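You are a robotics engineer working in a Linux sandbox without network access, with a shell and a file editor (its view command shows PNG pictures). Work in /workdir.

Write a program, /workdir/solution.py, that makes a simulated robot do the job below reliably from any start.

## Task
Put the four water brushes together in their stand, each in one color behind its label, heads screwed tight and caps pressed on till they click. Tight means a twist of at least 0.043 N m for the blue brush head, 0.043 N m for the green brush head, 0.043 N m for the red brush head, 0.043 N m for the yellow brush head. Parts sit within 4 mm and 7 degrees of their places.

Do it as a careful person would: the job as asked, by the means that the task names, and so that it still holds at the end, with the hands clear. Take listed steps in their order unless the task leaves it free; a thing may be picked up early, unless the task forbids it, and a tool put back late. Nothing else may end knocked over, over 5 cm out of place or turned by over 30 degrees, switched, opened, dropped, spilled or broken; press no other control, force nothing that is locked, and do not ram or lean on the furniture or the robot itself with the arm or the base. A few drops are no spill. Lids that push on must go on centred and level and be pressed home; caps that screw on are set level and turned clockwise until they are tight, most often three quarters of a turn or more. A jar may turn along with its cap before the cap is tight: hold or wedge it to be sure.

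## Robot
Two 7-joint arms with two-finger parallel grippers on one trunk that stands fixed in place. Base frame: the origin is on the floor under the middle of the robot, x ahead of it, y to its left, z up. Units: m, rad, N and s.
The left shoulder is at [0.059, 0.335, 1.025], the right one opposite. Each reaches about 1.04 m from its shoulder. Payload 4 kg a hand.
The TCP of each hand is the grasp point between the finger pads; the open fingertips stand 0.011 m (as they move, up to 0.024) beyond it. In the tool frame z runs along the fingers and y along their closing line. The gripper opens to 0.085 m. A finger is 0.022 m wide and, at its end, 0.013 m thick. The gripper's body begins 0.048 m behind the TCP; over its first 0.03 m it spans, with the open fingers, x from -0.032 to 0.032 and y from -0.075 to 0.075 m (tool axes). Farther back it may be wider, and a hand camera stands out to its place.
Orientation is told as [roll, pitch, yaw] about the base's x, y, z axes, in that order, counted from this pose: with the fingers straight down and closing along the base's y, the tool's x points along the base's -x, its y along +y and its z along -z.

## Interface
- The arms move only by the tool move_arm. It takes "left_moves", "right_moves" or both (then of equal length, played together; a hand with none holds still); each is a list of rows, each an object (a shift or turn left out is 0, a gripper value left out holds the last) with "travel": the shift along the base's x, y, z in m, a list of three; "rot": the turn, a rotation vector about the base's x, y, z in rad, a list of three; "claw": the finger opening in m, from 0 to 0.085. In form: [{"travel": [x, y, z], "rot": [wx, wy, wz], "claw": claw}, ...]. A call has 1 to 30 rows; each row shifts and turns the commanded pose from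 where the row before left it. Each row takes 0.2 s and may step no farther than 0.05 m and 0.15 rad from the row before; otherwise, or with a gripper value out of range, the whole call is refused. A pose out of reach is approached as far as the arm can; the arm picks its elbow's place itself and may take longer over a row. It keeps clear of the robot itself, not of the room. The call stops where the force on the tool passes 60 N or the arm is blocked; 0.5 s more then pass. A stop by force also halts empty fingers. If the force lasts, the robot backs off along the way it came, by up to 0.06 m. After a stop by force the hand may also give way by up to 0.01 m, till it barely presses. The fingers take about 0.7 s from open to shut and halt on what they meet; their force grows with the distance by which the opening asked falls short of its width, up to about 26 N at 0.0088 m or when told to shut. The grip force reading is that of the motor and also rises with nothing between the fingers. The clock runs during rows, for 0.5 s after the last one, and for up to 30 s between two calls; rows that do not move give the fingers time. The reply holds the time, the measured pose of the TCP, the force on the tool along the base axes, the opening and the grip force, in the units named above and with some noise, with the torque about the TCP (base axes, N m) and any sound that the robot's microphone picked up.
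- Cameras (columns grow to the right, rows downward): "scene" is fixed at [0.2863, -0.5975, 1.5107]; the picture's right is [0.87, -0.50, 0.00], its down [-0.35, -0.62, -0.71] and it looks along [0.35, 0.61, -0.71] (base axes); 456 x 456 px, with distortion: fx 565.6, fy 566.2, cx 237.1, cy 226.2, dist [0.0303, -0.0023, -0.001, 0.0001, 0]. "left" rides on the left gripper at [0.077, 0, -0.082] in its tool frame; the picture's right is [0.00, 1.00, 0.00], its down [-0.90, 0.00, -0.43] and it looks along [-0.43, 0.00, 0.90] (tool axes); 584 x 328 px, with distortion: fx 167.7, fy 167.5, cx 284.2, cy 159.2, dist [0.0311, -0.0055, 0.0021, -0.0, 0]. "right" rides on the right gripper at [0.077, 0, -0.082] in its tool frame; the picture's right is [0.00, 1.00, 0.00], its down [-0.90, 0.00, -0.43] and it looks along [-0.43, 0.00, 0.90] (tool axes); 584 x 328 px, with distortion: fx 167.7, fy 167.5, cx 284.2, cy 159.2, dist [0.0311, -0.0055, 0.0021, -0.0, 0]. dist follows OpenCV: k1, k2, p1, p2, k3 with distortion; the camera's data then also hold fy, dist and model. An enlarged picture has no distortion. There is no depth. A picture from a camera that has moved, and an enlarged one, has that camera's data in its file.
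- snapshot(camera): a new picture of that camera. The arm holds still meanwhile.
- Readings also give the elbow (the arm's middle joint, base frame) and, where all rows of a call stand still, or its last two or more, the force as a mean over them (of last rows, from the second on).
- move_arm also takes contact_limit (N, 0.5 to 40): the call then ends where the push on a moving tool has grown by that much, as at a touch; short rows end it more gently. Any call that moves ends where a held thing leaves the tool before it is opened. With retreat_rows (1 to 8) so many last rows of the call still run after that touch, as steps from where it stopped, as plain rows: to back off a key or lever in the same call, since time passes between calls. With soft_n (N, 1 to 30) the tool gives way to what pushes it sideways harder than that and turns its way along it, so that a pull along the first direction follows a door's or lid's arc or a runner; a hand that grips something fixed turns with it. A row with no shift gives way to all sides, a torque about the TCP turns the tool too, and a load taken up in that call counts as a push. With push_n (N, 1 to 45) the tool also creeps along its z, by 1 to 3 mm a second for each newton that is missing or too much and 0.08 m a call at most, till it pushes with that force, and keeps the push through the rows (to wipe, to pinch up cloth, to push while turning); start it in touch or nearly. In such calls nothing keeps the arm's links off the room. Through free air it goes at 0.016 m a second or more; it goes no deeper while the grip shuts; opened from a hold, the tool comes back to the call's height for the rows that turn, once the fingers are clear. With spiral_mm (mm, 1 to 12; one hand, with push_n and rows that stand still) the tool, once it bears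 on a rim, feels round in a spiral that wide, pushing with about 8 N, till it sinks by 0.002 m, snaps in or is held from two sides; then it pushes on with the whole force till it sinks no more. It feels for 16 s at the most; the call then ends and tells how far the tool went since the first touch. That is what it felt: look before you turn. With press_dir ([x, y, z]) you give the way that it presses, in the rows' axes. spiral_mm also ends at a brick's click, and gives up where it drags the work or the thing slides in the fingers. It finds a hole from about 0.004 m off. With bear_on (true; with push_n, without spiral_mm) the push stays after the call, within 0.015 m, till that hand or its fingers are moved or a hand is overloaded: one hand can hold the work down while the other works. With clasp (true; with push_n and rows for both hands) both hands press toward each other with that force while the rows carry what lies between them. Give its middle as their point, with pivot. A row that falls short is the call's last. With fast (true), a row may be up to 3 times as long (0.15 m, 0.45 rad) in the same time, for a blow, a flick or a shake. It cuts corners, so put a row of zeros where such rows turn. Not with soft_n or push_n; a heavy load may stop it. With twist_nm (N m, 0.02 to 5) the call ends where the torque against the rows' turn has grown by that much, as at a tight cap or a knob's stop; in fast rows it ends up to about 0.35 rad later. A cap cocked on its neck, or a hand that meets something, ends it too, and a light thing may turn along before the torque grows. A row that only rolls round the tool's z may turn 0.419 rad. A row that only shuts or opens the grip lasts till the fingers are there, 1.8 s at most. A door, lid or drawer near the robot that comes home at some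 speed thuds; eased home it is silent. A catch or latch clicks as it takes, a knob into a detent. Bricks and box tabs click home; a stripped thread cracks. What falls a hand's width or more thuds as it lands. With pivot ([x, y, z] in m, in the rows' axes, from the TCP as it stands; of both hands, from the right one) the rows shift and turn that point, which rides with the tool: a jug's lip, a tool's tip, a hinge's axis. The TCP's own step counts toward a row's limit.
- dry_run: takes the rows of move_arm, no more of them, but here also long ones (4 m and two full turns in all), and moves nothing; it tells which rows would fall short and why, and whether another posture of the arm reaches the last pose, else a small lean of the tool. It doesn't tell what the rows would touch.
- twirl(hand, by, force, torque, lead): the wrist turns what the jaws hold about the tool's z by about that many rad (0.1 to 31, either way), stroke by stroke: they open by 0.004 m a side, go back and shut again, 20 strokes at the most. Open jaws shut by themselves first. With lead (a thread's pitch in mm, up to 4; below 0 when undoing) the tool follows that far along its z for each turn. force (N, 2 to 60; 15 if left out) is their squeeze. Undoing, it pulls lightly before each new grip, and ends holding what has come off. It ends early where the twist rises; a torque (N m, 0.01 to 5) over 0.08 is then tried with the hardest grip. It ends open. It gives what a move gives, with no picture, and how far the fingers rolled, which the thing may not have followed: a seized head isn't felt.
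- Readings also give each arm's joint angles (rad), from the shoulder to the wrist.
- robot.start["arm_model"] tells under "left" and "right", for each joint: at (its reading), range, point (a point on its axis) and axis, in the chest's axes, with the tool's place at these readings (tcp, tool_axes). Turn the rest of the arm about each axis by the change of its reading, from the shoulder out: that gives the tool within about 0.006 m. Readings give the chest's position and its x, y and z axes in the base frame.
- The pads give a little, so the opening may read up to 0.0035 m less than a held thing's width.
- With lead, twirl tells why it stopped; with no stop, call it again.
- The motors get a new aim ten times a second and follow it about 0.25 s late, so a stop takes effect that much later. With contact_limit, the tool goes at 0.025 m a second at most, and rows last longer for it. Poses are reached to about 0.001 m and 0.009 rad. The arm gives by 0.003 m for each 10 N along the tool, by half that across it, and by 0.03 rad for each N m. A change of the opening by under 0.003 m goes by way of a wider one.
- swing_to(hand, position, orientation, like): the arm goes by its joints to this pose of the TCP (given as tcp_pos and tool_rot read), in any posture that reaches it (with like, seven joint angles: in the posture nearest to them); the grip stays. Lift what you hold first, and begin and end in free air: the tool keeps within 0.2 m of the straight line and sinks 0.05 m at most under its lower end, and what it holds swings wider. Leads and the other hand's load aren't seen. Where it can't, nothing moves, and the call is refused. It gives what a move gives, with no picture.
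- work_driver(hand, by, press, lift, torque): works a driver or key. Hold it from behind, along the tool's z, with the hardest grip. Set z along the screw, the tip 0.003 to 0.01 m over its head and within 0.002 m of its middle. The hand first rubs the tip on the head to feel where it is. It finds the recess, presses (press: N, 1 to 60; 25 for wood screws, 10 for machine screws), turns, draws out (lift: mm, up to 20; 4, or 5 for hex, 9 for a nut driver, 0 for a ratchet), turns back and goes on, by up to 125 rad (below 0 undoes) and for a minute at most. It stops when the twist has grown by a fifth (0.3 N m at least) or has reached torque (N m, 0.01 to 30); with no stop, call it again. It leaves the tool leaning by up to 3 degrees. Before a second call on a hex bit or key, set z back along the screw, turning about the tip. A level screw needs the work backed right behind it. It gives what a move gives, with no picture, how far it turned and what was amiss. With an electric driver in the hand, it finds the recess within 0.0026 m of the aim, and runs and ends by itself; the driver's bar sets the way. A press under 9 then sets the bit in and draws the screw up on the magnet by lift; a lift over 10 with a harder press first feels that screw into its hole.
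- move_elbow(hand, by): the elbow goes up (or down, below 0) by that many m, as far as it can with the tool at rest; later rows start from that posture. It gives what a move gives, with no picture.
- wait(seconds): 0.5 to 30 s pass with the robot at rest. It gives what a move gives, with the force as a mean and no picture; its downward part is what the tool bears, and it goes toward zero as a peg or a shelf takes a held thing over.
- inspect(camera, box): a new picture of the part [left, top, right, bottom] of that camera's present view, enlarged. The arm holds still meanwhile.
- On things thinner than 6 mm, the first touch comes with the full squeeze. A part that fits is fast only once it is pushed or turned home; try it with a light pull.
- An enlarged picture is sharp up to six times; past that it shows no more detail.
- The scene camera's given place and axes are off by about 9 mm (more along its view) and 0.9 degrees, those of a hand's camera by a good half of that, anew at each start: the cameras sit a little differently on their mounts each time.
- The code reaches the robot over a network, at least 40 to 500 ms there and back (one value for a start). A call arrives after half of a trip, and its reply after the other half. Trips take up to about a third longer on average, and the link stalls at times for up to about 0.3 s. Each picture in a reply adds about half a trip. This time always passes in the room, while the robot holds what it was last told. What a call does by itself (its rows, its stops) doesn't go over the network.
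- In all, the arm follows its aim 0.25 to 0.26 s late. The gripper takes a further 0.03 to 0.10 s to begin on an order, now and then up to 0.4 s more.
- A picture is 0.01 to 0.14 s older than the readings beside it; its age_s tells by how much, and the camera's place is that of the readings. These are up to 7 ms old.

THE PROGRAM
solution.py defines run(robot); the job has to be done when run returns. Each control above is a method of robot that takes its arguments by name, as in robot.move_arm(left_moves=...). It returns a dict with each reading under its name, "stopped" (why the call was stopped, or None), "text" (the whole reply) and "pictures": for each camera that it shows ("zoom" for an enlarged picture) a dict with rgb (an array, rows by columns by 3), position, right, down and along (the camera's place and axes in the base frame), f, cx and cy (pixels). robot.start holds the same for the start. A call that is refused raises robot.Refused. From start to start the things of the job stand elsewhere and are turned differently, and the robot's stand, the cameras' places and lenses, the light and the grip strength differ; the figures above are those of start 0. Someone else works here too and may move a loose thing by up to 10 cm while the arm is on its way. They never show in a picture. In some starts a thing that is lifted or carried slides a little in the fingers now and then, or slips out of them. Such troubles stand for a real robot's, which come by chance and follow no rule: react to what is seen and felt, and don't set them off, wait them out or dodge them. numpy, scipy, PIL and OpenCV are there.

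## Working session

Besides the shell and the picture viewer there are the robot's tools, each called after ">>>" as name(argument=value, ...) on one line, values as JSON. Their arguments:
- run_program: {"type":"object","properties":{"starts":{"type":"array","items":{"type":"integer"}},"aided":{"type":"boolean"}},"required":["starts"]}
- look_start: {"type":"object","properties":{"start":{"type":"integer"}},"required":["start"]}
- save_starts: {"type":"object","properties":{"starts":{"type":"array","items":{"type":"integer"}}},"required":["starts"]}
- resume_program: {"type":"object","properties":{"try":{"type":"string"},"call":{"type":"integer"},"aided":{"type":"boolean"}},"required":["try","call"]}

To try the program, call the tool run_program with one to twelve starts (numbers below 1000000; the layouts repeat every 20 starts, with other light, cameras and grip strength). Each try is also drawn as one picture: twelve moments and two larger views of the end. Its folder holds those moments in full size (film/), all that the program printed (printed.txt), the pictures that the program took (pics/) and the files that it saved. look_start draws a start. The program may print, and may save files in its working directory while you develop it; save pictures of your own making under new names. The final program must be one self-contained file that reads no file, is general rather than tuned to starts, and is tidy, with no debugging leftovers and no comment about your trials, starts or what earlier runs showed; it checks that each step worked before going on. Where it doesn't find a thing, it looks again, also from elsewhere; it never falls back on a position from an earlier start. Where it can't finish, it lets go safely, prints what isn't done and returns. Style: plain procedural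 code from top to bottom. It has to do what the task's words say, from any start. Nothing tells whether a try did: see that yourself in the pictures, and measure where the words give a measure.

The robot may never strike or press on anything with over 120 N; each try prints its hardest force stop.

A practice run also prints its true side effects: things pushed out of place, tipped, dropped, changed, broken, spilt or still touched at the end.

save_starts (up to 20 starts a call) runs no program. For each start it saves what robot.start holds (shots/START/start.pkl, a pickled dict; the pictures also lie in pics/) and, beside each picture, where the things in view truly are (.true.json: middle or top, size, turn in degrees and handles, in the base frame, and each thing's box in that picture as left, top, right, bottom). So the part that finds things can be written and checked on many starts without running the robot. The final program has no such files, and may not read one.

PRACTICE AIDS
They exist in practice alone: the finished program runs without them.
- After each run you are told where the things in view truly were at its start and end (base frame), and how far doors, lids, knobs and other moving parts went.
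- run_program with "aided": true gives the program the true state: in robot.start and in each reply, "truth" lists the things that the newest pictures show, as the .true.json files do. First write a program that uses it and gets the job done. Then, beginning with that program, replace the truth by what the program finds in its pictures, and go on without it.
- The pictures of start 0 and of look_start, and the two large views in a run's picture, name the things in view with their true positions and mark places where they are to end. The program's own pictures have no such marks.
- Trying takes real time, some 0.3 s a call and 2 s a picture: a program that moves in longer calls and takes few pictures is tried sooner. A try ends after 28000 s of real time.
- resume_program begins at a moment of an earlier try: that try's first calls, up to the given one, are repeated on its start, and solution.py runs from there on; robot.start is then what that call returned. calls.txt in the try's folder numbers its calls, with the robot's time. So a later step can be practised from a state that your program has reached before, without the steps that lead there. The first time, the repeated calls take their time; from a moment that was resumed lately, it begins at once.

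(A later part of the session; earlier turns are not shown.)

```bash
cd /workdir && cat src/a_base.py src/b_motion.py
```

```text
"""Puts four water brushes together in their stand: all barrels, then all heads, then all caps.

One hand carries a part while the other hand's camera watches from the side. Things are found by
fitting the outlines of their shapes to their colour in the pictures. A pose is a pair
(position, rotation matrix) in the base frame; angles are in degrees.
"""
import itertools

import cv2
import numpy as np
from scipy.ndimage import uniform_filter1d
from scipy.spatial.transform import Rotation

MM = 0.001
AHEAD, ACROSS, UP = np.eye(3)
CORNERS = np.vstack([np.eye(3), -np.eye(3)])
KINDS = ("barrel", "head", "cap")
OTHER = {"left": "right", "right": "left"}
SIDE = {"left": 1, "right": -1}

# Hue, hue tolerance and least saturation of each colour.
COLOURS = {"blue": (212, 24, 0.28), "green": (120, 31, 0.31), "red": (4, 12, 0.45), "yellow": (51, 13, 0.54)}

# A part is a stack of convex pieces (coloured or not, rings); a ring is (height, half width,
# half depth, corner radius) in mm. A part's origin is the middle of its bottom end.
SHAPES = {
    "barrel": [(True, [(0, 8, 5.5, 3.7), (1.2, 9, 6.5, 4.7), (77, 9, 6.5, 4.7), (82, 7.3, 5.3, 4)]),
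               (True, [(82, 3.8, 3.8, 3.8), (87.2, 3.8, 3.8, 3.8), (90, 3, 3, 3)])],
    "head": [(True, [(0, 6.9, 6.9, 6.9), (1.2, 7.9, 7.9, 7.9), (21.5, 7.9, 7.9, 7.9), (22.5, 6.9, 6.9, 6.9)]),
             (False, [(22.5, 4.3, 4.3, 4.3), (30, 4.3, 4.3, 4.3), (38.7, 1.8, 1.8, 1.8)])],
    "cap": [(True, [(0, 6.75, 6.75, 6.75), (4.5, 6.75, 6.75, 6.75)]),
            (False, [(4.5, 6.75, 6.75, 6.75), (8.8, 6.75, 6.75, 6.75)]),
            (True, [(8.8, 6.75, 6.75, 6.75), (40.5, 6.75, 6.75, 6.75), (42, 5.5, 5.5, 5.5)])],
}
LENGTH = {"barrel": 90 * MM, "head": 54 * MM, "cap": 42 * MM}
SHAFT = {"barrel": 82 * MM, "head": 22.5 * MM, "cap": 42 * MM}
WIDTH = {"barrel": 18 * MM, "head": 16 * MM, "cap": 13.5 * MM}
THICKNESS = {"barrel": 13 * MM, "head": 16 * MM, "cap": 13.5 * MM}
COLOUR_MIDDLE = {"barrel": 43 * MM, "head": 11 * MM, "cap": 25 * MM}
FREE_END = {"barrel": 38 * MM, "head": 7.5 * MM, "cap": 17 * MM}

# Heights over the floor of a hole at which a part first meets its place, and at which it is home.
MOUTH = {"barrel": 30.1 * MM, "head": 90 * MM, "cap": 136 * MM}
SEAT = {"barrel": 0.0, "head": 82 * MM, "cap": 104 * MM}
CAUGHT = {"barrel": 6 * MM, "head": 1.3 * MM, "cap": 20 * MM}

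# The torque of a tight head (N m), the torque for each degree that a grip gives, and the angle by
# which a barrel can turn either way in its hole.
TIGHT, SPRING, PLAY = 0.043, 0.038, 5.5

# How much wider than a part the fingers open, how high over its place a part is looked at, how far
# the open hand rises to get clear of a part, and the tilts of the tool against a part's axis.
GAP, HOVER, WITHDRAWAL = 15 * MM, 14 * MM, 55 * MM
TILTS = [0] + [sign * tilt for tilt in (8, 15, 22, 30, 38, 47, 55, 65, 75, 88, 105) for sign in (1, -1)]

# The cost from which on a grip does not serve to mount a part.
MAKESHIFT = 12

# The stand's frame has its origin in the middle of its top, x along the row and y toward the holes.
STAND_HEIGHT = 42.1 * MM
STAND_HALF = np.array([125, 50]) * MM
SLOTS = np.array([-90, -30, 30, 90]) * MM
LABEL = (24 * MM, 6.5 * MM, 2 * MM)
LABEL_Y, HOLE_Y = -26.7 * MM, 7 * MM
BOARD, RESTS = 8 * MM, 16 * MM

UPPER_ARM, FOREARM, HAND_LENGTH = 0.4208, 0.3143, 0.3095
FARTHEST_ASIDE = 0.64
JOINT_LOW = np.array([-110, 8, 22, -165, 10, -163])
JOINT_HIGH = np.array([110, 110, 141, 165, 112, 163])
PADS = np.array([0.0, 0.0, 0.015])
CAMERA_PLACE = np.array([0.077, 0.0, -0.082])
CAMERA_AXES = np.array([[0, 1, 0], [-0.9026, 0, -0.4305], [-0.4305, 0, 0.9026]]).T

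ROBOT = {}      # the link to the robot and the places of its shoulders
READINGS = {}   # the newest readings
MOUNT = {}      # for each hand, how its camera differs from what is told of it
LOAD = {}       # for each hand, the part in it
SCENE = {}      # the table's height, the stand's pose and the order of its labels
LOOSE = []      # the parts that were seen lying or standing about
STACKED = {}    # for each colour, how many parts are in the stand
DONE = set()    # the (kind, colour) that were checked to be home


class Setback(Exception):
    """A step did not come out as it should."""


# ---------------------------------------------------------------- geometry

def turn(axis, degrees):
    return Rotation.from_rotvec(np.radians(degrees) * np.asarray(axis, float)).as_matrix()


def rotvec(rotation):
    return Rotation.from_matrix(rotation).as_rotvec()


def unit(vector):
    return vector / np.linalg.norm(vector)


def arccos(cosine):
    return np.degrees(np.arccos(np.clip(cosine, -1, 1)))


def azimuth(vector):
    return np.degrees(np.arctan2(vector[1], vector[0]))


def direction(bearing, elevation=0.0):
    a, e = np.radians([bearing, elevation])
    return np.array([np.cos(e) * np.cos(a), np.cos(e) * np.sin(a), np.sin(e)])


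def wrap(degrees, period=360):
    return (degrees + period / 2) % period - period / 2


def attitude(yaw, tilt):
    """Tool rotation with level jaws; at yaw 0 a positive tilt points the fingers forward."""
    across, fingers = direction(yaw + 90), direction(yaw, tilt - 90)
    return np.column_stack([direction(yaw + 180, -tilt), across, fingers])


def yaw_of(rotation):
    return azimuth(rotation[:, 1]) - 90


def place(pose, points):
    return pose[0] + np.asarray(points) @ pose[1].T


def compose(a, b):
    return place(a, b[0]), a[1] @ b[1]


def inverse(pose):
    return -pose[0] @ pose[1], pose[1].T


def shifted(pose, shift):
    return pose[0] + shift, pose[1]


def ring(height, half_width, half_depth, corner):
    angles = np.radians(np.arange(6, 360, 12))
    rays = np.column_stack([np.cos(angles), np.sin(angles)])
    outline = np.sign(rays) * [half_width - corner, half_depth - corner] + corner * rays
    return np.column_stack([outline, np.full(len(rays), height)])


def body(kind, above=0.0):
    """The pieces of a part, from this height on."""
    return [(coloured, np.maximum(MM * np.vstack([ring(*r) for r in rings]), [-1, -1, above]))
            for coloured, rings in SHAPES[kind]]


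def label_body(colour):
    return [(True, ring(0, *LABEL) + [SCENE["slots"][colour], LABEL_Y, 0])]


def socket(colour, height=0.0):
    """The upright pose at this height over the floor of a colour's hole."""
    return compose(SCENE["stand"], (np.array([SCENE["slots"][colour], HOLE_Y, height - MOUTH["barrel"]]), np.eye(3)))


# ---------------------------------------------------------------- the hands and the room they need

def tool_pose(hand):
    rotation = Rotation.from_euler("xyz", READINGS[hand + "_tool_rot"]).as_matrix() @ attitude(0, 0)
    return np.array(READINGS[hand + "_tcp_pos"]), rotation


def wrist_of(pose):
    return place(pose, -HAND_LENGTH * UP)


def hand_boxes(opening):
    """Boxes (lower corner, upper corner) in the tool frame that enclose the hand; the pads come first."""
    half, tip = opening / 2, 0.0237 - 0.0127 * (max(opening, 0) / 0.085) ** 2.3
    finger = np.array([[[-0.011, half, tip - 0.0375], [0.011, half + 0.0075, tip]],
                       [[-0.011, half + 0.005, tip - 0.045], [0.011, half + 0.014, tip - 0.006]],
                       [[-0.0195, half, -0.06], [0.0195, half + 0.034, tip - 0.042]]])
    mirrored = finger.copy()
    mirrored[:, :, 1] = -finger[:, ::-1, 1]
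    rest = [[[-0.032, -0.06, -0.078], [0.032, 0.06, -0.048]],
            [[-0.04, -0.06, -0.15], [0.04, 0.06, -0.078]],
            [[0.058, -0.02, -0.12], [0.108, 0.02, -0.068]],
            [[-0.047, -0.048, -0.22], [0.085, 0.048, -0.15]],
            [[-0.047, -0.047, -0.35], [0.047, 0.047, -0.22]]]
    return np.concatenate([np.stack([finger, mirrored], axis=1).reshape(6, 2, 3), rest])


def bulk(hand):
    """The hand's boxes with one more for the part in it."""
    boxes, part = hand_boxes(READINGS[hand + "_width"]), LOAD[hand]
    if part is None:
        return boxes
    ends = place(part["grip"], [0 * UP, LENGTH[part["kind"]] * UP])
    return np.concatenate([boxes, [[ends.min(axis=0) - 0.007, ends.max(axis=0) + 0.007]]])


def lowest(pose, boxes):
    return pose[0][2] + np.minimum(boxes[:, 0] * pose[1][2], boxes[:, 1] * pose[1][2]).sum(axis=1).min()


def balls_at(points, radius):
    return np.column_stack([points, np.full(len(points), radius)])


def part_balls(kind, pose):
    heights = np.arange(0.006, LENGTH[kind] - 0.002, 0.006)
    radii = np.where((kind == "head") & (heights > 0.025), 0.004, WIDTH[kind] / 2)
    return np.column_stack([place(pose, np.outer(heights, UP)), radii])


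def forearm_balls(hand, pose):
    swivel, lean = posture(hand, pose)[:2]
    elbow = ROBOT[hand + " shoulder"] + UPPER_ARM * direction(swivel, 90 - lean)
    return balls_at(np.linspace(elbow, wrist_of(pose), 8), 0.052)


def arm_balls(hand, pose):
    """Balls (x, y, z, radius) that fill a forearm and its hand with narrowly opened fingers."""
    side = [[0, 0.02, 0.006, 0.019], [0, 0.03, -0.036, 0.03], [0, 0.022, -0.08, 0.046], [0, 0.022, -0.125, 0.048]]
    balls = np.vstack([side, np.multiply(side, [1, -1, 1, 1]), [0.083, 0, -0.094, 0.035], [0.045, 0, -0.185, 0.055],
                       [[0, 0, z, 0.055] for z in np.arange(-0.16, -0.36, -0.04)]])
    return np.vstack([np.column_stack([place(pose, balls[:, :3]), balls[:, 3]]), forearm_balls(hand, pose)])


def other_arm(hand):
    return arm_balls(OTHER[hand], tool_pose(OTHER[hand]))


def leaflet_at(foot):
    """Balls that fill the leaflet, which stands at this point of the table and leans away."""
    sheet = [(0.03 + 0.6 * z, y, z) for y in np.linspace(-0.2, 0.2, 15) for z in np.linspace(0, 0.26, 10)]
    return balls_at(np.add([*foot[:2], SCENE["table"]], sheet), 0.03)


def obstacles(skip=None):
    """Balls that fill the stand, the leaflet, the brushes and the loose parts, but for one colour or part."""
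    balls = [np.zeros((1, 4))]
    if "stand" in SCENE:
        top = [(x, y, -0.008) for x in np.linspace(-0.119, 0.119, 21) for y in np.linspace(-0.044, 0.044, 8)]
        balls += [balls_at(place(SCENE["stand"], top), 0.008), SCENE["leaflet"]]
        balls += [part_balls(kind, socket(colour, SEAT[kind]))
                  for colour in COLOURS if colour != skip for kind in KINDS[:STACKED[colour]]]
    balls += [part_balls(part["kind"], part["pose"]) for part in LOOSE if part is not skip]
    return np.vstack(balls)


def clearance(pose, boxes, balls):
    local = place(inverse(pose), balls[:, :3])[:, None]
    beyond = np.maximum(boxes[:, 0] - local, local - boxes[:, 1])
    distance = np.linalg.norm(np.maximum(beyond, 0), axis=2) + np.minimum(beyond.max(axis=2), 0)
    return (distance.min(axis=1) - balls[:, 3]).min()


def arm_clearance(hand, pose, boxes, balls):
    forearm = forearm_balls(hand, pose)[:, None]
    gaps = np.linalg.norm(forearm[..., :3] - balls[:, :3], axis=2) - forearm[..., 3] - balls[:, 3]
    return min(clearance(pose, boxes, balls), gaps.min())


def posture(hand, pose):
    """The angles of the joints 1, 2 and 4 to 7 that reach a pose with the elbow at its highest."""
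    wrist = wrist_of(pose) - ROBOT[hand + " shoulder"]
    span = np.linalg.norm(wrist)
    lean = arccos(wrist[2] / span) - arccos((span ** 2 + UPPER_ARM ** 2 - FOREARM ** 2) / (2 * span * UPPER_ARM))
    bend = arccos((span ** 2 - UPPER_ARM ** 2 - FOREARM ** 2) / (2 * UPPER_ARM * FOREARM))
    local = attitude(azimuth(wrist), 180 - lean - bend).T @ pose[1]
    return np.array([azimuth(wrist), lean, bend,
                     -azimuth(local[:, 2]), arccos(local[2, 2]), azimuth(local[2])])


def pose_at(hand, joints):
    swivel, lean, bend, roll, pitch, spin = joints
    forearm = attitude(swivel, 180 - lean - bend)
    rotation = forearm @ Rotation.from_euler("ZYZ", [-roll, pitch, 180 - spin], degrees=True).as_matrix()
    arm = UPPER_ARM * direction(swivel, 90 - lean) + FOREARM * forearm[:, 2] + HAND_LENGTH * rotation[:, 2]
    return ROBOT[hand + " shoulder"] + arm, rotation


def joint_angles(hand, joints):
    """A posture as the seven readings of that arm, in degrees."""
    return np.insert(joints, 2, 0) * np.where(np.arange(7) % 2, 1, -SIDE[hand])


def in_reach(hand, *poses, spare=0):
    """Whether the arm reaches these poses one after the other and keeps away from the sides of the room."""
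    postures = np.array([posture(hand, pose) for pose in poses])
    return (((postures > JOINT_LOW + spare) & (postures < JOINT_HIGH - spare)).all()
            and (abs(np.diff(postures, axis=0)) < 90).all()
            and all(max(abs(pose[0][1]), abs(wrist_of(pose)[1])) < FARTHEST_ASIDE for pose in poses))


# ---------------------------------------------------------------- moving

def loose_part(part, pose, floor):
    return {"kind": part["kind"], "colour": part["colour"], "pose": pose, "floor": floor, "score": 1}


def call(control, **arguments):
    """Runs a control of the robot; a part that leaves the fingers is a setback."""
    reply = getattr(ROBOT["link"], control)(**arguments)
    READINGS.update(reply)
    for hand, part in LOAD.items():
        if part is not None and READINGS[hand + "_width"] < 6 * MM:
            set_opening(hand, WIDTH[part["kind"]] + GAP)
            below = np.append(place(tool_pose(hand), PADS)[:2], SCENE["table"])
            LOOSE.append(loose_part(part, (below + COLOUR_MIDDLE[part["kind"]] * ACROSS, turn(AHEAD, 90)), below[2]))
            raise Setback("it left the fingers")
    return reply


def play(hand, rows, may_stop=False, **options):
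    for first in range(0, len(rows), 30):
        reply = call("move_arm", **{hand + "_moves": rows[first:first + 30]}, **options)
        if reply["stopped"] and not may_stop:
            raise Setback(reply["stopped"])
        if reply["stopped"]:
            break
    return reply


def rows_through(poses):
    return [{"travel": (b[0] - a[0]).tolist(), "rot": rotvec(b[1] @ a[1].T).tolist()}
            for a, b in zip(poses, poses[1:])]


def line(start, goal, step):
    shift, spin = goal[0] - start[0], rotvec(goal[1] @ start[1].T)
    count = int(max(np.linalg.norm(shift) / step, np.linalg.norm(spin) / 0.14)) + 1
    return [(start[0] + s * shift, Rotation.from_rotvec(s * spin).as_matrix() @ start[1])
            for s in np.linspace(0, 1, count + 1)]


def move_to(hand, goal, step=0.035, **options):
    return play(hand, rows_through(line(tool_pose(hand), goal, step)), **options)


def move_by(hand, shift, step=0.035, **options):
    return move_to(hand, shifted(tool_pose(hand), shift), step, **options)


def set_opening(hand, opening):
    LOAD[hand] = None
    play(hand, [{"claw": opening}], may_stop=True)


def settle(hand, goal, tolerance):
    """Creeps up on a pose; the arm overshoots small corrections, so each takes out only a share."""
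    for _ in range(5):
        now = tool_pose(hand)
        miss, spin = goal[0] - now[0], rotvec(goal[1] @ now[1].T)
        weighted = np.linalg.norm(miss * [1, 1, 0.4])
        askew = np.linalg.norm(spin) > 0.012
        if weighted < tolerance and not askew:
            return
        share = 0.75 if weighted > 1.5 * MM else 0.5
        move_to(hand, (now[0] + share * miss, Rotation.from_rotvec(0.6 * askew * spin).as_matrix() @ now[1]))


def swing(hand, pose, angles):
    """Goes by the joints to a pose, in the posture nearest to seven angles; tells whether there was a way."""
    orientation = Rotation.from_matrix(pose[1] @ attitude(0, 0).T).as_euler("xyz")
    try:
        reply = call("swing_to", hand=hand, position=pose[0].tolist(), orientation=orientation.tolist(),
                     like=np.radians(angles).tolist())
    except ROBOT["link"].Refused:
        return False
    if reply["stopped"]:
        raise Setback(reply["stopped"])
    return True


def swing_between(hand, start, goal, splits=2):
    """Goes from one posture to the next, in halves if need be; tells whether there was a way."""
    if swing(hand, pose_at(hand, goal), joint_angles(hand, goal)):
        return True
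    middle = (start + goal) / 2
    return splits > 0 and all(swing_between(hand, *half, splits - 1) for half in ((start, middle), (middle, goal)))


def raise_elbow(hand):
    """Brings the arm into the posture that ways are planned for, in steps so small that the tool stays put."""
    pose, now = tool_pose(hand), np.degrees(READINGS[hand + "_joint angles"])
    steps = np.linspace(now, joint_angles(hand, posture(hand, pose)), int(abs(now[2]) / 14 + 1.5))
    return all(swing(hand, pose, angles) for angles in steps[1:])


def raised(hand, pose, floor, boxes):
    """The pose lifted until all of the hand is over the floor, and drawn into reach."""
    lifted = shifted(pose, max(0, floor - lowest(pose, boxes)) * UP)
    outward = direction(posture(hand, pose)[0])
    choices = (shifted(lifted, step * outward) for step in sorted(np.arange(-15, 16) / 100, key=abs))
    return next((choice for choice in choices if in_reach(hand, choice)), lifted)


def postures_between(first, last, strides):
    return np.linspace(first, last, int(max(abs(last - first) / strides)) + 2)


def crossings(hand, start, goal, floor, boxes):
    """Ways between two poses as lists of postures; a part is carried in a straight line if the arm can do so."""
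    strides = np.array([45, 45, 45, 70, 70, 140]) * (1 if LOAD[hand] is None else 0.6)
    stages = postures_between(posture(hand, start), posture(hand, goal), strides)
    if LOAD[hand] is not None:
        straight = [raised(hand, (point, pose_at(hand, joints)[1]), floor, boxes)
                    for point, joints in zip(np.linspace(start[0], goal[0], len(stages)), stages)]
        if in_reach(hand, *straight):
            yield [posture(hand, pose) for pose in straight]
    yield stages


def route(hand, goal, least):
    """The postures of the lowest clear crossing from above the tool to above the goal, or None."""
    start, boxes = tool_pose(hand), bulk(hand)
    balls = np.vstack([obstacles(), other_arm(hand)])
    for floor in SCENE["table"] + np.arange(least, 0.3, 0.015):
        up, down = raised(hand, start, floor, boxes), raised(hand, goal, floor, boxes)
        legs = [[arm_clearance(hand, pose, boxes, balls) for pose in line(end, over, 0.01)]
                for end, over in ((start, up), (goal, down))]
        if not in_reach(hand, goal, down) or any(min(leg) < min(leg[0], 0.01) - 0.004 for leg in legs):
            continue
        for stages in crossings(hand, up, down, floor, boxes):
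            poses = (pose_at(hand, joints) for first, last in zip(stages, stages[1:])
                     for joints in postures_between(first, last, [1, 1, 1, 2, 2, 5]))
            if all(lowest(pose, boxes) > SCENE["table"] + 0.068 and arm_clearance(hand, pose, boxes, balls)
                   > min(0.014, 0.004 + np.linalg.norm(pose[0] - up[0]) / 5) for pose in poses):
                return stages
    return None


def travel(hand, goal):
    """Goes up, across and down to the goal; tells whether there was a clear way."""
    usual = joint_angles(hand, posture(hand, tool_pose(hand)))
    twisted = abs(np.degrees(READINGS[hand + "_joint angles"]) - usual)[4:].max() > 90
    stages = route(hand, goal, 0.25 if twisted else 0.075)
    if stages is None:
        return False
    up, down = pose_at(hand, stages[0]), pose_at(hand, stages[-1])
    if np.linalg.norm(up[0] - tool_pose(hand)[0]) > 3 * MM:
        move_to(hand, up)
    if not (raise_elbow(hand) and all(swing_between(hand, *leg) for leg in zip(stages, stages[1:]))):
        return False
    if np.linalg.norm(down[0] - goal[0]) > 2 * MM:
        play(hand, rows_through(line(down, goal, 0.02)), contact_limit=6)
    return True


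def withdraw(hand):
    """Takes a hand out to its side, with a part in it over the table; tells whether there was a way."""
    position = np.array([SCENE["stand"][0][0] if LOAD[hand] else 0.46, 0.38 * SIDE[hand], SCENE["table"] + 0.22])
    rotations = [tool_pose(hand)[1]] * bool(LOAD[hand]) + [attitude(yaw * SIDE[hand], 0) for yaw in (120, 40, 200)]
    return any(travel(hand, (position, rotation)) for rotation in rotations)


def park(hand):
    if not (withdraw(hand) or withdraw(OTHER[hand]) and withdraw(hand)):
        raise Setback(f"the {hand} hand finds no way out")
```

```bash
cd /workdir && cat src/c_vision.py
```

```text
# ---------------------------------------------------------------- pictures

def camera_pose(hand, tool):
    mount = MOUNT[hand]
    nominal = compose(tool, (CAMERA_PLACE, CAMERA_AXES))
    return compose(nominal, (mount[:3], Rotation.from_rotvec(mount[3:6]).as_matrix()))


def eye(view, mount=None):
    mount = MOUNT[view["hand"]] if mount is None else mount
    return compose(view["told"], (mount[:3], Rotation.from_rotvec(mount[3:6]).as_matrix()))


def project(view, points, mount=None):
    mount = MOUNT[view["hand"]] if mount is None else mount
    local = place(inverse(eye(view, mount)), points)
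    return view["centre"] + view["f"] * (1 + mount[6]) * local[..., :2] / np.maximum(local[..., 2:], 0.004)


def on_level(view, pixel, height):
    """Where the ray through a pixel meets the level plane at this height."""
    origin, axes = eye(view)
    ray = axes @ np.append((pixel - view["centre"]) / (view["f"] * (1 + MOUNT[view["hand"]][6])), 1)
    return origin + ray * (height - origin[2]) / min(ray[2], -1e-3)


def pixels_per_metre(view, point):
    return view["f"] / max(place(inverse(eye(view)), point)[2], 0.02)


def ramp(values, width):
    return np.clip(values / width + 0.5, 0, 1)


def make_view(hand, shot, screens):
    """A picture with a map of each colour, in which dim reflections beside a coloured thing do not count."""
    axes = Rotation.from_matrix(np.column_stack([shot["right"], shot["down"], shot["along"]])).as_matrix()
    smooth = cv2.GaussianBlur(shot["rgb"].astype(np.float32), (0, 0), 0.8)
    hue, saturation, value = cv2.split(cv2.cvtColor(smooth, cv2.COLOR_RGB2HSV))
    chroma, paint = saturation * value, {}
    for colour, (middle, spread, least) in COLOURS.items():
        match = ramp(spread - abs(wrap(hue - middle)), 5) * ramp(saturation - least, 0.12) * ramp(chroma - 5, 4)
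        strongest_near = cv2.dilate(match * chroma, np.ones((31, 31), np.uint8))
        paint[colour] = match * ramp(chroma / (strongest_near + 1) - 0.2, 0.1)
    return {"hand": hand, "told": (place(tool_pose(hand), CAMERA_PLACE), axes), "f": shot["f"],
            "centre": np.array([shot["cx"], shot["cy"]]), "smooth": smooth, "paint": paint,
            "wood": (abs(hue - 24) < 20) & (saturation > 0.3), "glare": value > 245, "screens": screens}


def picture(hand, points, margin):
    """An enlarged picture of these points and a margin around them."""
    call("wait", seconds=0.5)
    lens = ROBOT["link"].start["pictures"][hand]
    size = np.array(lens["rgb"].shape[1::-1])
    padded = np.reshape(points, (-1, 1, 3)) + margin * CORNERS
    local = place(inverse(camera_pose(hand, tool_pose(hand))), padded.reshape(-1, 3))
    pixels = np.clip([lens["cx"], lens["cy"]] + lens["f"] * local[:, :2] / np.maximum(local[:, 2:], 0.02), 0, size)
    half = size * max((np.ptp(pixels, axis=0) / size).max(), 1 / 5.8) / 2
    middle = np.clip((pixels.min(axis=0) + pixels.max(axis=0)) / 2, half, size - half)
    box = [int(round(edge)) for edge in (*(middle - half), *(middle + half))]
    shot = call("inspect", camera=hand, box=box)["pictures"]["zoom"]
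    hands = [place(tool_pose(side), list(itertools.product(*box.T)))
             for side in SIDE for box in hand_boxes(READINGS[side + "_width"])[:7]]
    brushes = [place(socket(colour, SEAT[kind]), 1.05 * points) for colour in COLOURS
               for kind in KINDS[:STACKED[colour]] for _, points in body(kind, MOUTH[kind] * (kind == "barrel"))]
    return make_view(hand, shot, (hands, brushes))


def viewpoints(hand, points, bearings, elevation, distance):
    """Tool poses from which the camera sees all the points clear of the fingers, the best ones first."""
    now, boxes = posture(hand, tool_pose(hand)), bulk(hand)
    rotations = np.array([attitude(yaw, tilt) for yaw in range(0, 360, 15) for tilt in range(-50, 61, 10)])
    options = []
    for (rank, bearing), higher, farther in itertools.product(enumerate(bearings), (0, 10, 20), (0, 0.04, 0.08)):
        origin = points[0] + (distance + farther) * direction(bearing, elevation + higher)
        sight = (points - origin) @ rotations @ CAMERA_AXES
        across, down = (sight[..., :2] / np.maximum(sight[..., 2:], MM)).T
        for k in np.flatnonzero(((abs(across) < 1.2) & (down > -0.82) & (down < 0.05)).all(axis=0)):
            pose = (origin - rotations[k] @ CAMERA_PLACE, rotations[k])
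            if lowest(pose, boxes) > SCENE["table"] + 0.07 and in_reach(hand, pose):
                joints = posture(hand, pose)
                cost = (rank / 4 + higher / 8 + farther / 0.05 + across[0, k] ** 2 + (down[0, k] + 0.3) ** 2
                        + abs(joints - now).max() / 150 + max(0, 30 - joints[4]) / 20)
                options.append((cost, pose))
    return [pose for _, pose in sorted(options, key=lambda option: option[0])]


def in_sight(points, origin, screens):
    sight = np.linspace(points, [origin], 25)[4:].reshape(-1, 1, 3)
    return (np.linalg.norm(sight - screens[:, :3], axis=2) - screens[:, 3]).min() > 0.007


def look(hand, points, bearings, elevation, distance, reserved=()):
    """Brings the camera to about this elevation and distance from the first point; tells whether it got there.

    Nothing may hide the first two points. The bearings come in the order of preference. The reserved
    poses are kept free for the other hand, which will be in the first of them when the picture is taken.
    """
    points, boxes = np.array(points), bulk(hand)
    poses = viewpoints(hand, points, bearings, elevation, distance)
    for _ in range(2):
        balls = [obstacles()] + [arm_balls(OTHER[hand], pose) for pose in (*reserved, tool_pose(OTHER[hand]))]
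        screens, balls = np.vstack(balls[:2]), np.vstack(balls)
        screens = screens[np.linalg.norm(screens[:, :2] - points[0, :2], axis=1) > 0.035]
        other_wrist = wrist_of(tool_pose(OTHER[hand]))
        suitable = (pose for pose in poses if SIDE[hand] * (wrist_of(pose) - other_wrist)[1] > 0
                    and arm_clearance(hand, pose, boxes, balls) > 0.016
                    and in_sight(points[:2], place(pose, CAMERA_PLACE), screens))
        if any(travel(hand, pose) for pose in itertools.islice(suitable, 12)):
            return True
        park(OTHER[hand])
    return False


# ---------------------------------------------------------------- fitting outlines

def sample(image, pixels):
    pixels = np.asarray(pixels, np.float32)
    grid = pixels.reshape(-1, 1, 2) if pixels.ndim == 2 else pixels
    values = cv2.remap(image, grid[..., 0], grid[..., 1], cv2.INTER_LINEAR, borderMode=cv2.BORDER_REPLICATE)
    return values[:, 0] if pixels.ndim == 2 else values


def fill(mask, pixels, value):
    hull = cv2.convexHull(np.clip(pixels, -3000, 3000).astype(np.float32))
    cv2.fillConvexPoly(mask, np.round(hull * 16).astype(np.int32), value, shift=4)


def behind_stand(point, origin):
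    """Whether a point lies beside the stand, before a wall of it that is turned away from the origin."""
    point, origin = place(inverse(SCENE["stand"]), [point, origin])
    beyond = abs(point[:2]) - STAND_HALF
    wall = beyond.argmax()
    return point[2] < -0.01 and beyond[wall] > 0 and np.sign(point[wall]) * origin[wall] < STAND_HALF[wall]


def draw(view, pieces, pose, mount=None):
    """An image of the body: 1 where its colour shows, 2 where another piece does, 3 where it is hidden."""
    origin = eye(view)[0]
    mask = np.zeros(view["glare"].shape, np.uint8)
    rays = np.array([place(pose, points.mean(axis=0)) - origin for _, points in pieces])
    for k in np.argsort(-np.linalg.norm(rays, axis=1)):
        fill(mask, project(view, place(pose, pieces[k][1]), mount), 1 if pieces[k][0] else 2)
    for screens, axes, margin in zip(view["screens"], (3, 2), (4 * MM, -8 * MM)):
        for corners in screens:
            behind = np.linalg.norm((corners.mean(axis=0) - origin)[:axes]) - np.linalg.norm(rays.mean(axis=0)[:axes])
            if behind < margin and place(inverse(eye(view)), corners)[:, 2].min() > 0.01:
                fill(mask, project(view, corners), 3)
    if behind_stand(origin + rays[0], origin):
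        block = list(itertools.product(*zip(-STAND_HALF, STAND_HALF), (-STAND_HEIGHT, 0)))
        fill(mask, project(view, place(SCENE["stand"], block)), 3)
    mask[:3], mask[-3:], mask[:, :3], mask[:, -3:] = 3, 3, 3, 3
    return mask


def mask_at(mask, pixels):
    columns, rows = np.clip(np.round(pixels).astype(int), 0, np.array(mask.shape[::-1]) - 1).T
    return mask[rows, columns]


def outline(mask, pixels, wanted=1):
    """Spots on the visible outline, as a matrix that blends the corners, with outward normals."""
    corners = np.vstack(pixels)
    blends, normals, first = [], [], 0
    for piece in pixels:
        hull = first + cv2.convexHull(piece.astype(np.float32), returnPoints=False)[:, 0]
        first += len(piece)
        edges = corners[np.roll(hull, -1)] - corners[hull]
        lengths = np.linalg.norm(edges, axis=1) + 1e-9
        along = np.arange(0, lengths.sum(), max(2.5, lengths.sum() / 150))
        k = np.searchsorted(np.cumsum(lengths)[:-1], along, side="right")
        share = 1 - (np.cumsum(lengths)[k] - along) / lengths[k]
        blend = np.zeros((len(k), len(corners)))
        blend[np.arange(len(k)), hull[k]] = 1 - share
        blend[np.arange(len(k)), np.roll(hull, -1)[k]] += share
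        blends.append(blend)
        normals.append(edges[k][:, ::-1] * [1, -1] / lengths[k, None])
    blends, normals = np.vstack(blends), np.vstack(normals)
    ahead, behind = (mask_at(mask, blends @ corners + step * normals) for step in (1.8, -1.8))
    kept = ((ahead == wanted) != (behind == wanted)) & (ahead != 3) & (behind != 3)
    return blends[kept], (normals * np.where(behind == wanted, 1, -1)[:, None])[kept]


def find_edges(view, colour, spots, normals, scale, reach):
    """How far along each normal the colour's edge lies, in pixels, and how sure that is."""
    inner, outer = int(max(2, 1.8 * MM * scale)), int(max(2, MM * scale))
    reach = max(reach * scale, 0.6)
    half = int(2.5 * reach) + inner + 3
    steps = np.arange(-half, half + 1)
    probes = spots[:, None] + steps[:, None] * normals[:, None]
    slope = np.linalg.norm(np.gradient(sample(view["smooth"], probes), axis=1), axis=2)
    before, after = np.roll(slope, 1, axis=1), np.roll(slope, -1, axis=1)
    weight = (slope >= before) * (slope > after) * slope ** 2 / (slope ** 2 + 12)
    if colour:
        paint = sample(view["paint"][colour], probes)
        inside = np.roll(uniform_filter1d(paint, inner, axis=1), (inner + 1) // 2, axis=1)
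        outside = np.roll(uniform_filter1d(paint, outer, axis=1), -(outer // 2 + 2), axis=1)
        weight *= np.clip(2.5 * inside - 0.2, 0, 1) * (1 - outside) ** 2
    found = steps + np.clip(0.5 * (after - before) / (2 * slope - before - after + 1e-6), -0.5, 0.5)
    weight *= np.exp(-0.5 * (found / reach) ** 2) * (abs(steps) < half - inner)
    total = weight.sum(axis=1) + 1e-9
    return (weight * found).sum(axis=1) / total, total / (total + 0.2)


def fit(jobs, arrange, count, reach):
    """Fits unknowns, each of standard deviation 1, so that bodies cover their colour in the views.

    A job is (view, colour, pieces); arrange(unknowns) gives the bodies' pose and the camera's mount.
    """
    def pixels_at(unknowns):
        pose, mount = arrange(unknowns)
        return [[project(view, place(pose, points), mount) for _, points in pieces] for view, _, pieces in jobs]

    unknowns = np.zeros(count)
    for reach in np.geomspace(reach, 0.18 * MM, 4 + int(2.5 * np.log2(reach / (0.18 * MM)))):
        pose, mount = arrange(unknowns)
        now = pixels_at(unknowns)
        nudged = [pixels_at(unknowns + 0.01 * step) for step in np.eye(count)]
        stiffness, pull = np.eye(count), -unknowns
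        for k, (view, colour, pieces) in enumerate(jobs):
            blends, normals = outline(draw(view, pieces, pose, mount), now[k])
            if len(blends) < 5:
                continue
            corners, scale = np.vstack(now[k]), pixels_per_metre(view, place(pose, pieces[0][1].mean(axis=0)))
            offsets, weights = find_edges(view, colour, blends @ corners, normals, scale, reach)
            slopes = np.column_stack([(blends @ (np.vstack(other[k]) - corners) * normals).sum(axis=1) / 0.01
                                      for other in nudged])
            weights *= min(1, 25 / len(weights)) / (0.3 ** 2 + (0.3 * reach * scale) ** 2)
            stiffness = stiffness + slopes.T @ (weights[:, None] * slopes)
            pull = pull + slopes.T @ (weights * offsets)
        unknowns = unknowns + np.linalg.solve(stiffness, pull)
    return arrange(unknowns)


def fit_pose(jobs, pose, shifts, turns, reach, pivot=None):
    """Fits a pose that is uncertain by these shifts (m) and these turns (degrees) about the pivot."""
    pivot = pose[0] if pivot is None else pivot
    shifts, turns = np.reshape(shifts, (-1, 3)), np.reshape(turns, (-1, 3))

    def arrange(unknowns):
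        spin = turn(unknowns[len(shifts):] @ turns, 1)
        return (pivot + unknowns[:len(shifts)] @ shifts + spin @ (pose[0] - pivot), spin @ pose[1]), None

    return fit(jobs, arrange, len(shifts) + len(turns), reach)[0]


def agreement(view, colour, pieces, pose, wanted=1):
    """From 0 to 1: how well the picture shows this body at this pose."""
    pixels = [project(view, place(pose, points)) for _, points in pieces]
    mask = draw(view, pieces, pose)
    mask[view["glare"] & (mask == 1) & (view["paint"][colour] < 0.5)] = 3
    blends, normals = outline(mask, pixels, wanted)
    if len(blends) < 10 or not (mask == wanted).any():
        return 0.0
    scale = pixels_per_metre(view, place(pose, pieces[0][1].mean(axis=0)))
    sure = find_edges(view, colour if wanted == 1 else None, blends @ np.vstack(pixels), normals, scale, 0.3 * MM)[1]
    share = view["paint"][colour][mask == wanted].mean()
    return min(1, 1.25 * sure.mean()) * (share if wanted == 1 else 1 - share)


def blobs(view, colour, height, thinnest):
    """Patches of a colour as (middle, length, bearing, image), laid onto the level plane at this height."""
    shape = np.array(view["glare"].shape[::-1])
    size = int(np.clip(thinnest * pixels_per_metre(view, on_level(view, shape / 2, height)), 1, 15))
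    mask = cv2.morphologyEx((view["paint"][colour] > 0.5).astype(np.uint8), cv2.MORPH_OPEN,
                            cv2.getStructuringElement(cv2.MORPH_ELLIPSE, (size, size)))
    found = []
    for contour in cv2.findContours(mask, cv2.RETR_EXTERNAL, cv2.CHAIN_APPROX_SIMPLE)[0]:
        if cv2.contourArea(contour) > 15:
            hull = np.array([on_level(view, pixel, height)[:2] for pixel in cv2.convexHull(contour)[:, 0]])
            middle, sides, angle = cv2.minAreaRect(hull.astype(np.float32))
            image = cv2.drawContours(np.zeros_like(mask), [contour], 0, 1, -1) > 0
            found.append((np.array([*middle, height]), max(sides), angle + 90 * (sides[1] > sides[0]), image))
    return found


# ---------------------------------------------------------------- the stand and the cameras

def stand_agreement(view, pose):
    """The mean agreement of the two labels that show best."""
    return np.mean(sorted(agreement(view, colour, label_body(colour), pose) for colour in COLOURS)[-2:])


def colour_share(view, bodies, pose):
    """The share of what is to be seen of these (colour, pieces) that has its colour."""
    values = np.concatenate([view["paint"][colour][(draw(view, pieces, pose) == 1) & ~view["glare"]]
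                             for colour, pieces in bodies])
    return (values.sum() + 20) / (len(values) + 20)


def fit_stand(views, reach):
    """Corrects the stand's pose if one view shows it about there and none denies it; tells whether so."""
    labels = [(colour, label_body(colour)) for colour in COLOURS]
    pose = fit_pose([(view, *label) for view in views for label in labels], SCENE["stand"], reach * np.eye(3)[:2],
                    4 * UP, reach)
    if (max(stand_agreement(view, pose) for view in views) < 0.45
            or min(colour_share(view, labels, pose) for view in views) < 0.35):
        return False
    SCENE["stand"] = pose
    return True


def spot_stand(view):
    """Looks for the row of four labels with the wooden top behind it, and reads their order."""
    height = SCENE["table"] + STAND_HEIGHT
    marks = [(colour, middle) for colour in COLOURS for middle, length, _, _ in blobs(view, colour, height, 4 * MM)
             if 0.025 < length < 0.07]
    patch = np.array([(x, LABEL_Y + y, 0) for x in np.linspace(-0.02, 0.02, 5) for y in (-0.002, 0.002)])
    top = np.array([(x, y, 0) for x in np.linspace(-0.115, 0.115, 12) for y in (-0.005, 0.025, 0.04)])
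    orders = [tuple(SCENE["slots"])] if "slots" in SCENE else list(itertools.permutations(COLOURS))
    best = (3.1, None, None)
    for (first, a), (second, b) in itertools.permutations(marks, 2):
        for i, j in itertools.combinations(range(4), 2):
            if first == second or abs(np.linalg.norm(b - a) / (SLOTS[j] - SLOTS[i]) - 1) > 0.15:
                continue
            rotation = turn(UP, azimuth(b - a))
            pose = ((a + b) / 2 - rotation @ [(SLOTS[i] + SLOTS[j]) / 2, LABEL_Y, 0], rotation)
            labels = [project(view, place(pose, patch + [slot, 0, 0])) for slot in SLOTS]
            shown = {colour: [sample(view["paint"][colour], label).mean() for label in labels] for colour in COLOURS}
            wood = mask_at(view["wood"], project(view, place(pose, top))).mean()
            for order in orders:
                score = sum(shown[colour][k] for k, colour in enumerate(order)) + wood
                if score > best[0]:
                    best = (score, pose, order)
    if best[1] is not None:
        SCENE["stand"], SCENE["slots"] = best[1], dict(zip(best[2], SLOTS))
        SCENE.setdefault("leaflet", leaflet_at(best[1][0] + 0.09 * AHEAD))
    return best[1] is not None


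def find_stand(hand):
    """Looks down on the table from one place after another until the stand shows."""
    for x, y in ((0.5, 0), (0.56, 0.08), (0.42, -0.05), (0.52, 0.25), (0.52, -0.25)):
        pose = (np.array([x, y + 0.05 * SIDE[hand], SCENE["table"] + 0.3]), attitude(10 * SIDE[hand], 15))
        if travel(hand, raised(hand, pose, 0, bulk(hand))):
            area = [(x + ahead, y + aside, SCENE["table"]) for ahead in (-0.08, 0.24) for aside in (-0.2, 0.2)]
            if spot_stand(picture(hand, area, 0.0)):
                return
    raise Setback("the stand is not to be seen")


def calibration_views(hand):
    views = []
    labels = place(SCENE["stand"], [(slot, LABEL_Y, 0) for slot in SLOTS])
    for yaw, tilt, distance in ((20, 35, 0.2), (100, -22, 0.22), (170, -35, 0.19), (180, 0, 0.25), (265, 45, 0.19),
                                (270, 60, 0.3), (320, 55, 0.22)):
        for share in (1, 0.7, 0.4, 0):
            rotation = attitude(yaw * SIDE[hand], share * tilt)
            sight = rotation @ CAMERA_AXES @ [0, -0.33, 0.94]
            pose = (labels.mean(axis=0) - distance * sight - rotation @ CAMERA_PLACE, rotation)
            pose = raised(hand, pose, SCENE["table"] + 0.09, bulk(hand))
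            if posture(hand, pose)[4] > 20 and travel(hand, pose):
                views.append(picture(hand, labels, 0.035))
                break
    return views


def calibrate(hand):
    """Finds how the camera sits on its hand from views of the labels from several sides."""
    for _ in range(3):
        views, stand = calibration_views(hand), SCENE["stand"]

        def arrange(unknowns):
            pose = (stand[0] + unknowns[:3] * [0.01, 0.01, 0.005], turn(UP, 3 * unknowns[3]) @ stand[1])
            return pose, unknowns[4:] * [0.005, 0.005, 0.005, 0.008, 0.008, 0.008, 0.006]

        jobs = [(view, colour, label_body(colour)) for view in views for colour in COLOURS]
        SCENE["stand"], MOUNT[hand] = fit(jobs, arrange, 11, 9 * MM)
        if len(views) >= 4 and min(stand_agreement(view, SCENE["stand"]) for view in views) > 0.5:
            SCENE["table"] = SCENE["stand"][0][2] - STAND_HEIGHT
            return
        MOUNT[hand] = np.zeros(7)
        find_stand(hand)
    raise Setback(f"the {hand} camera could not be calibrated")
```

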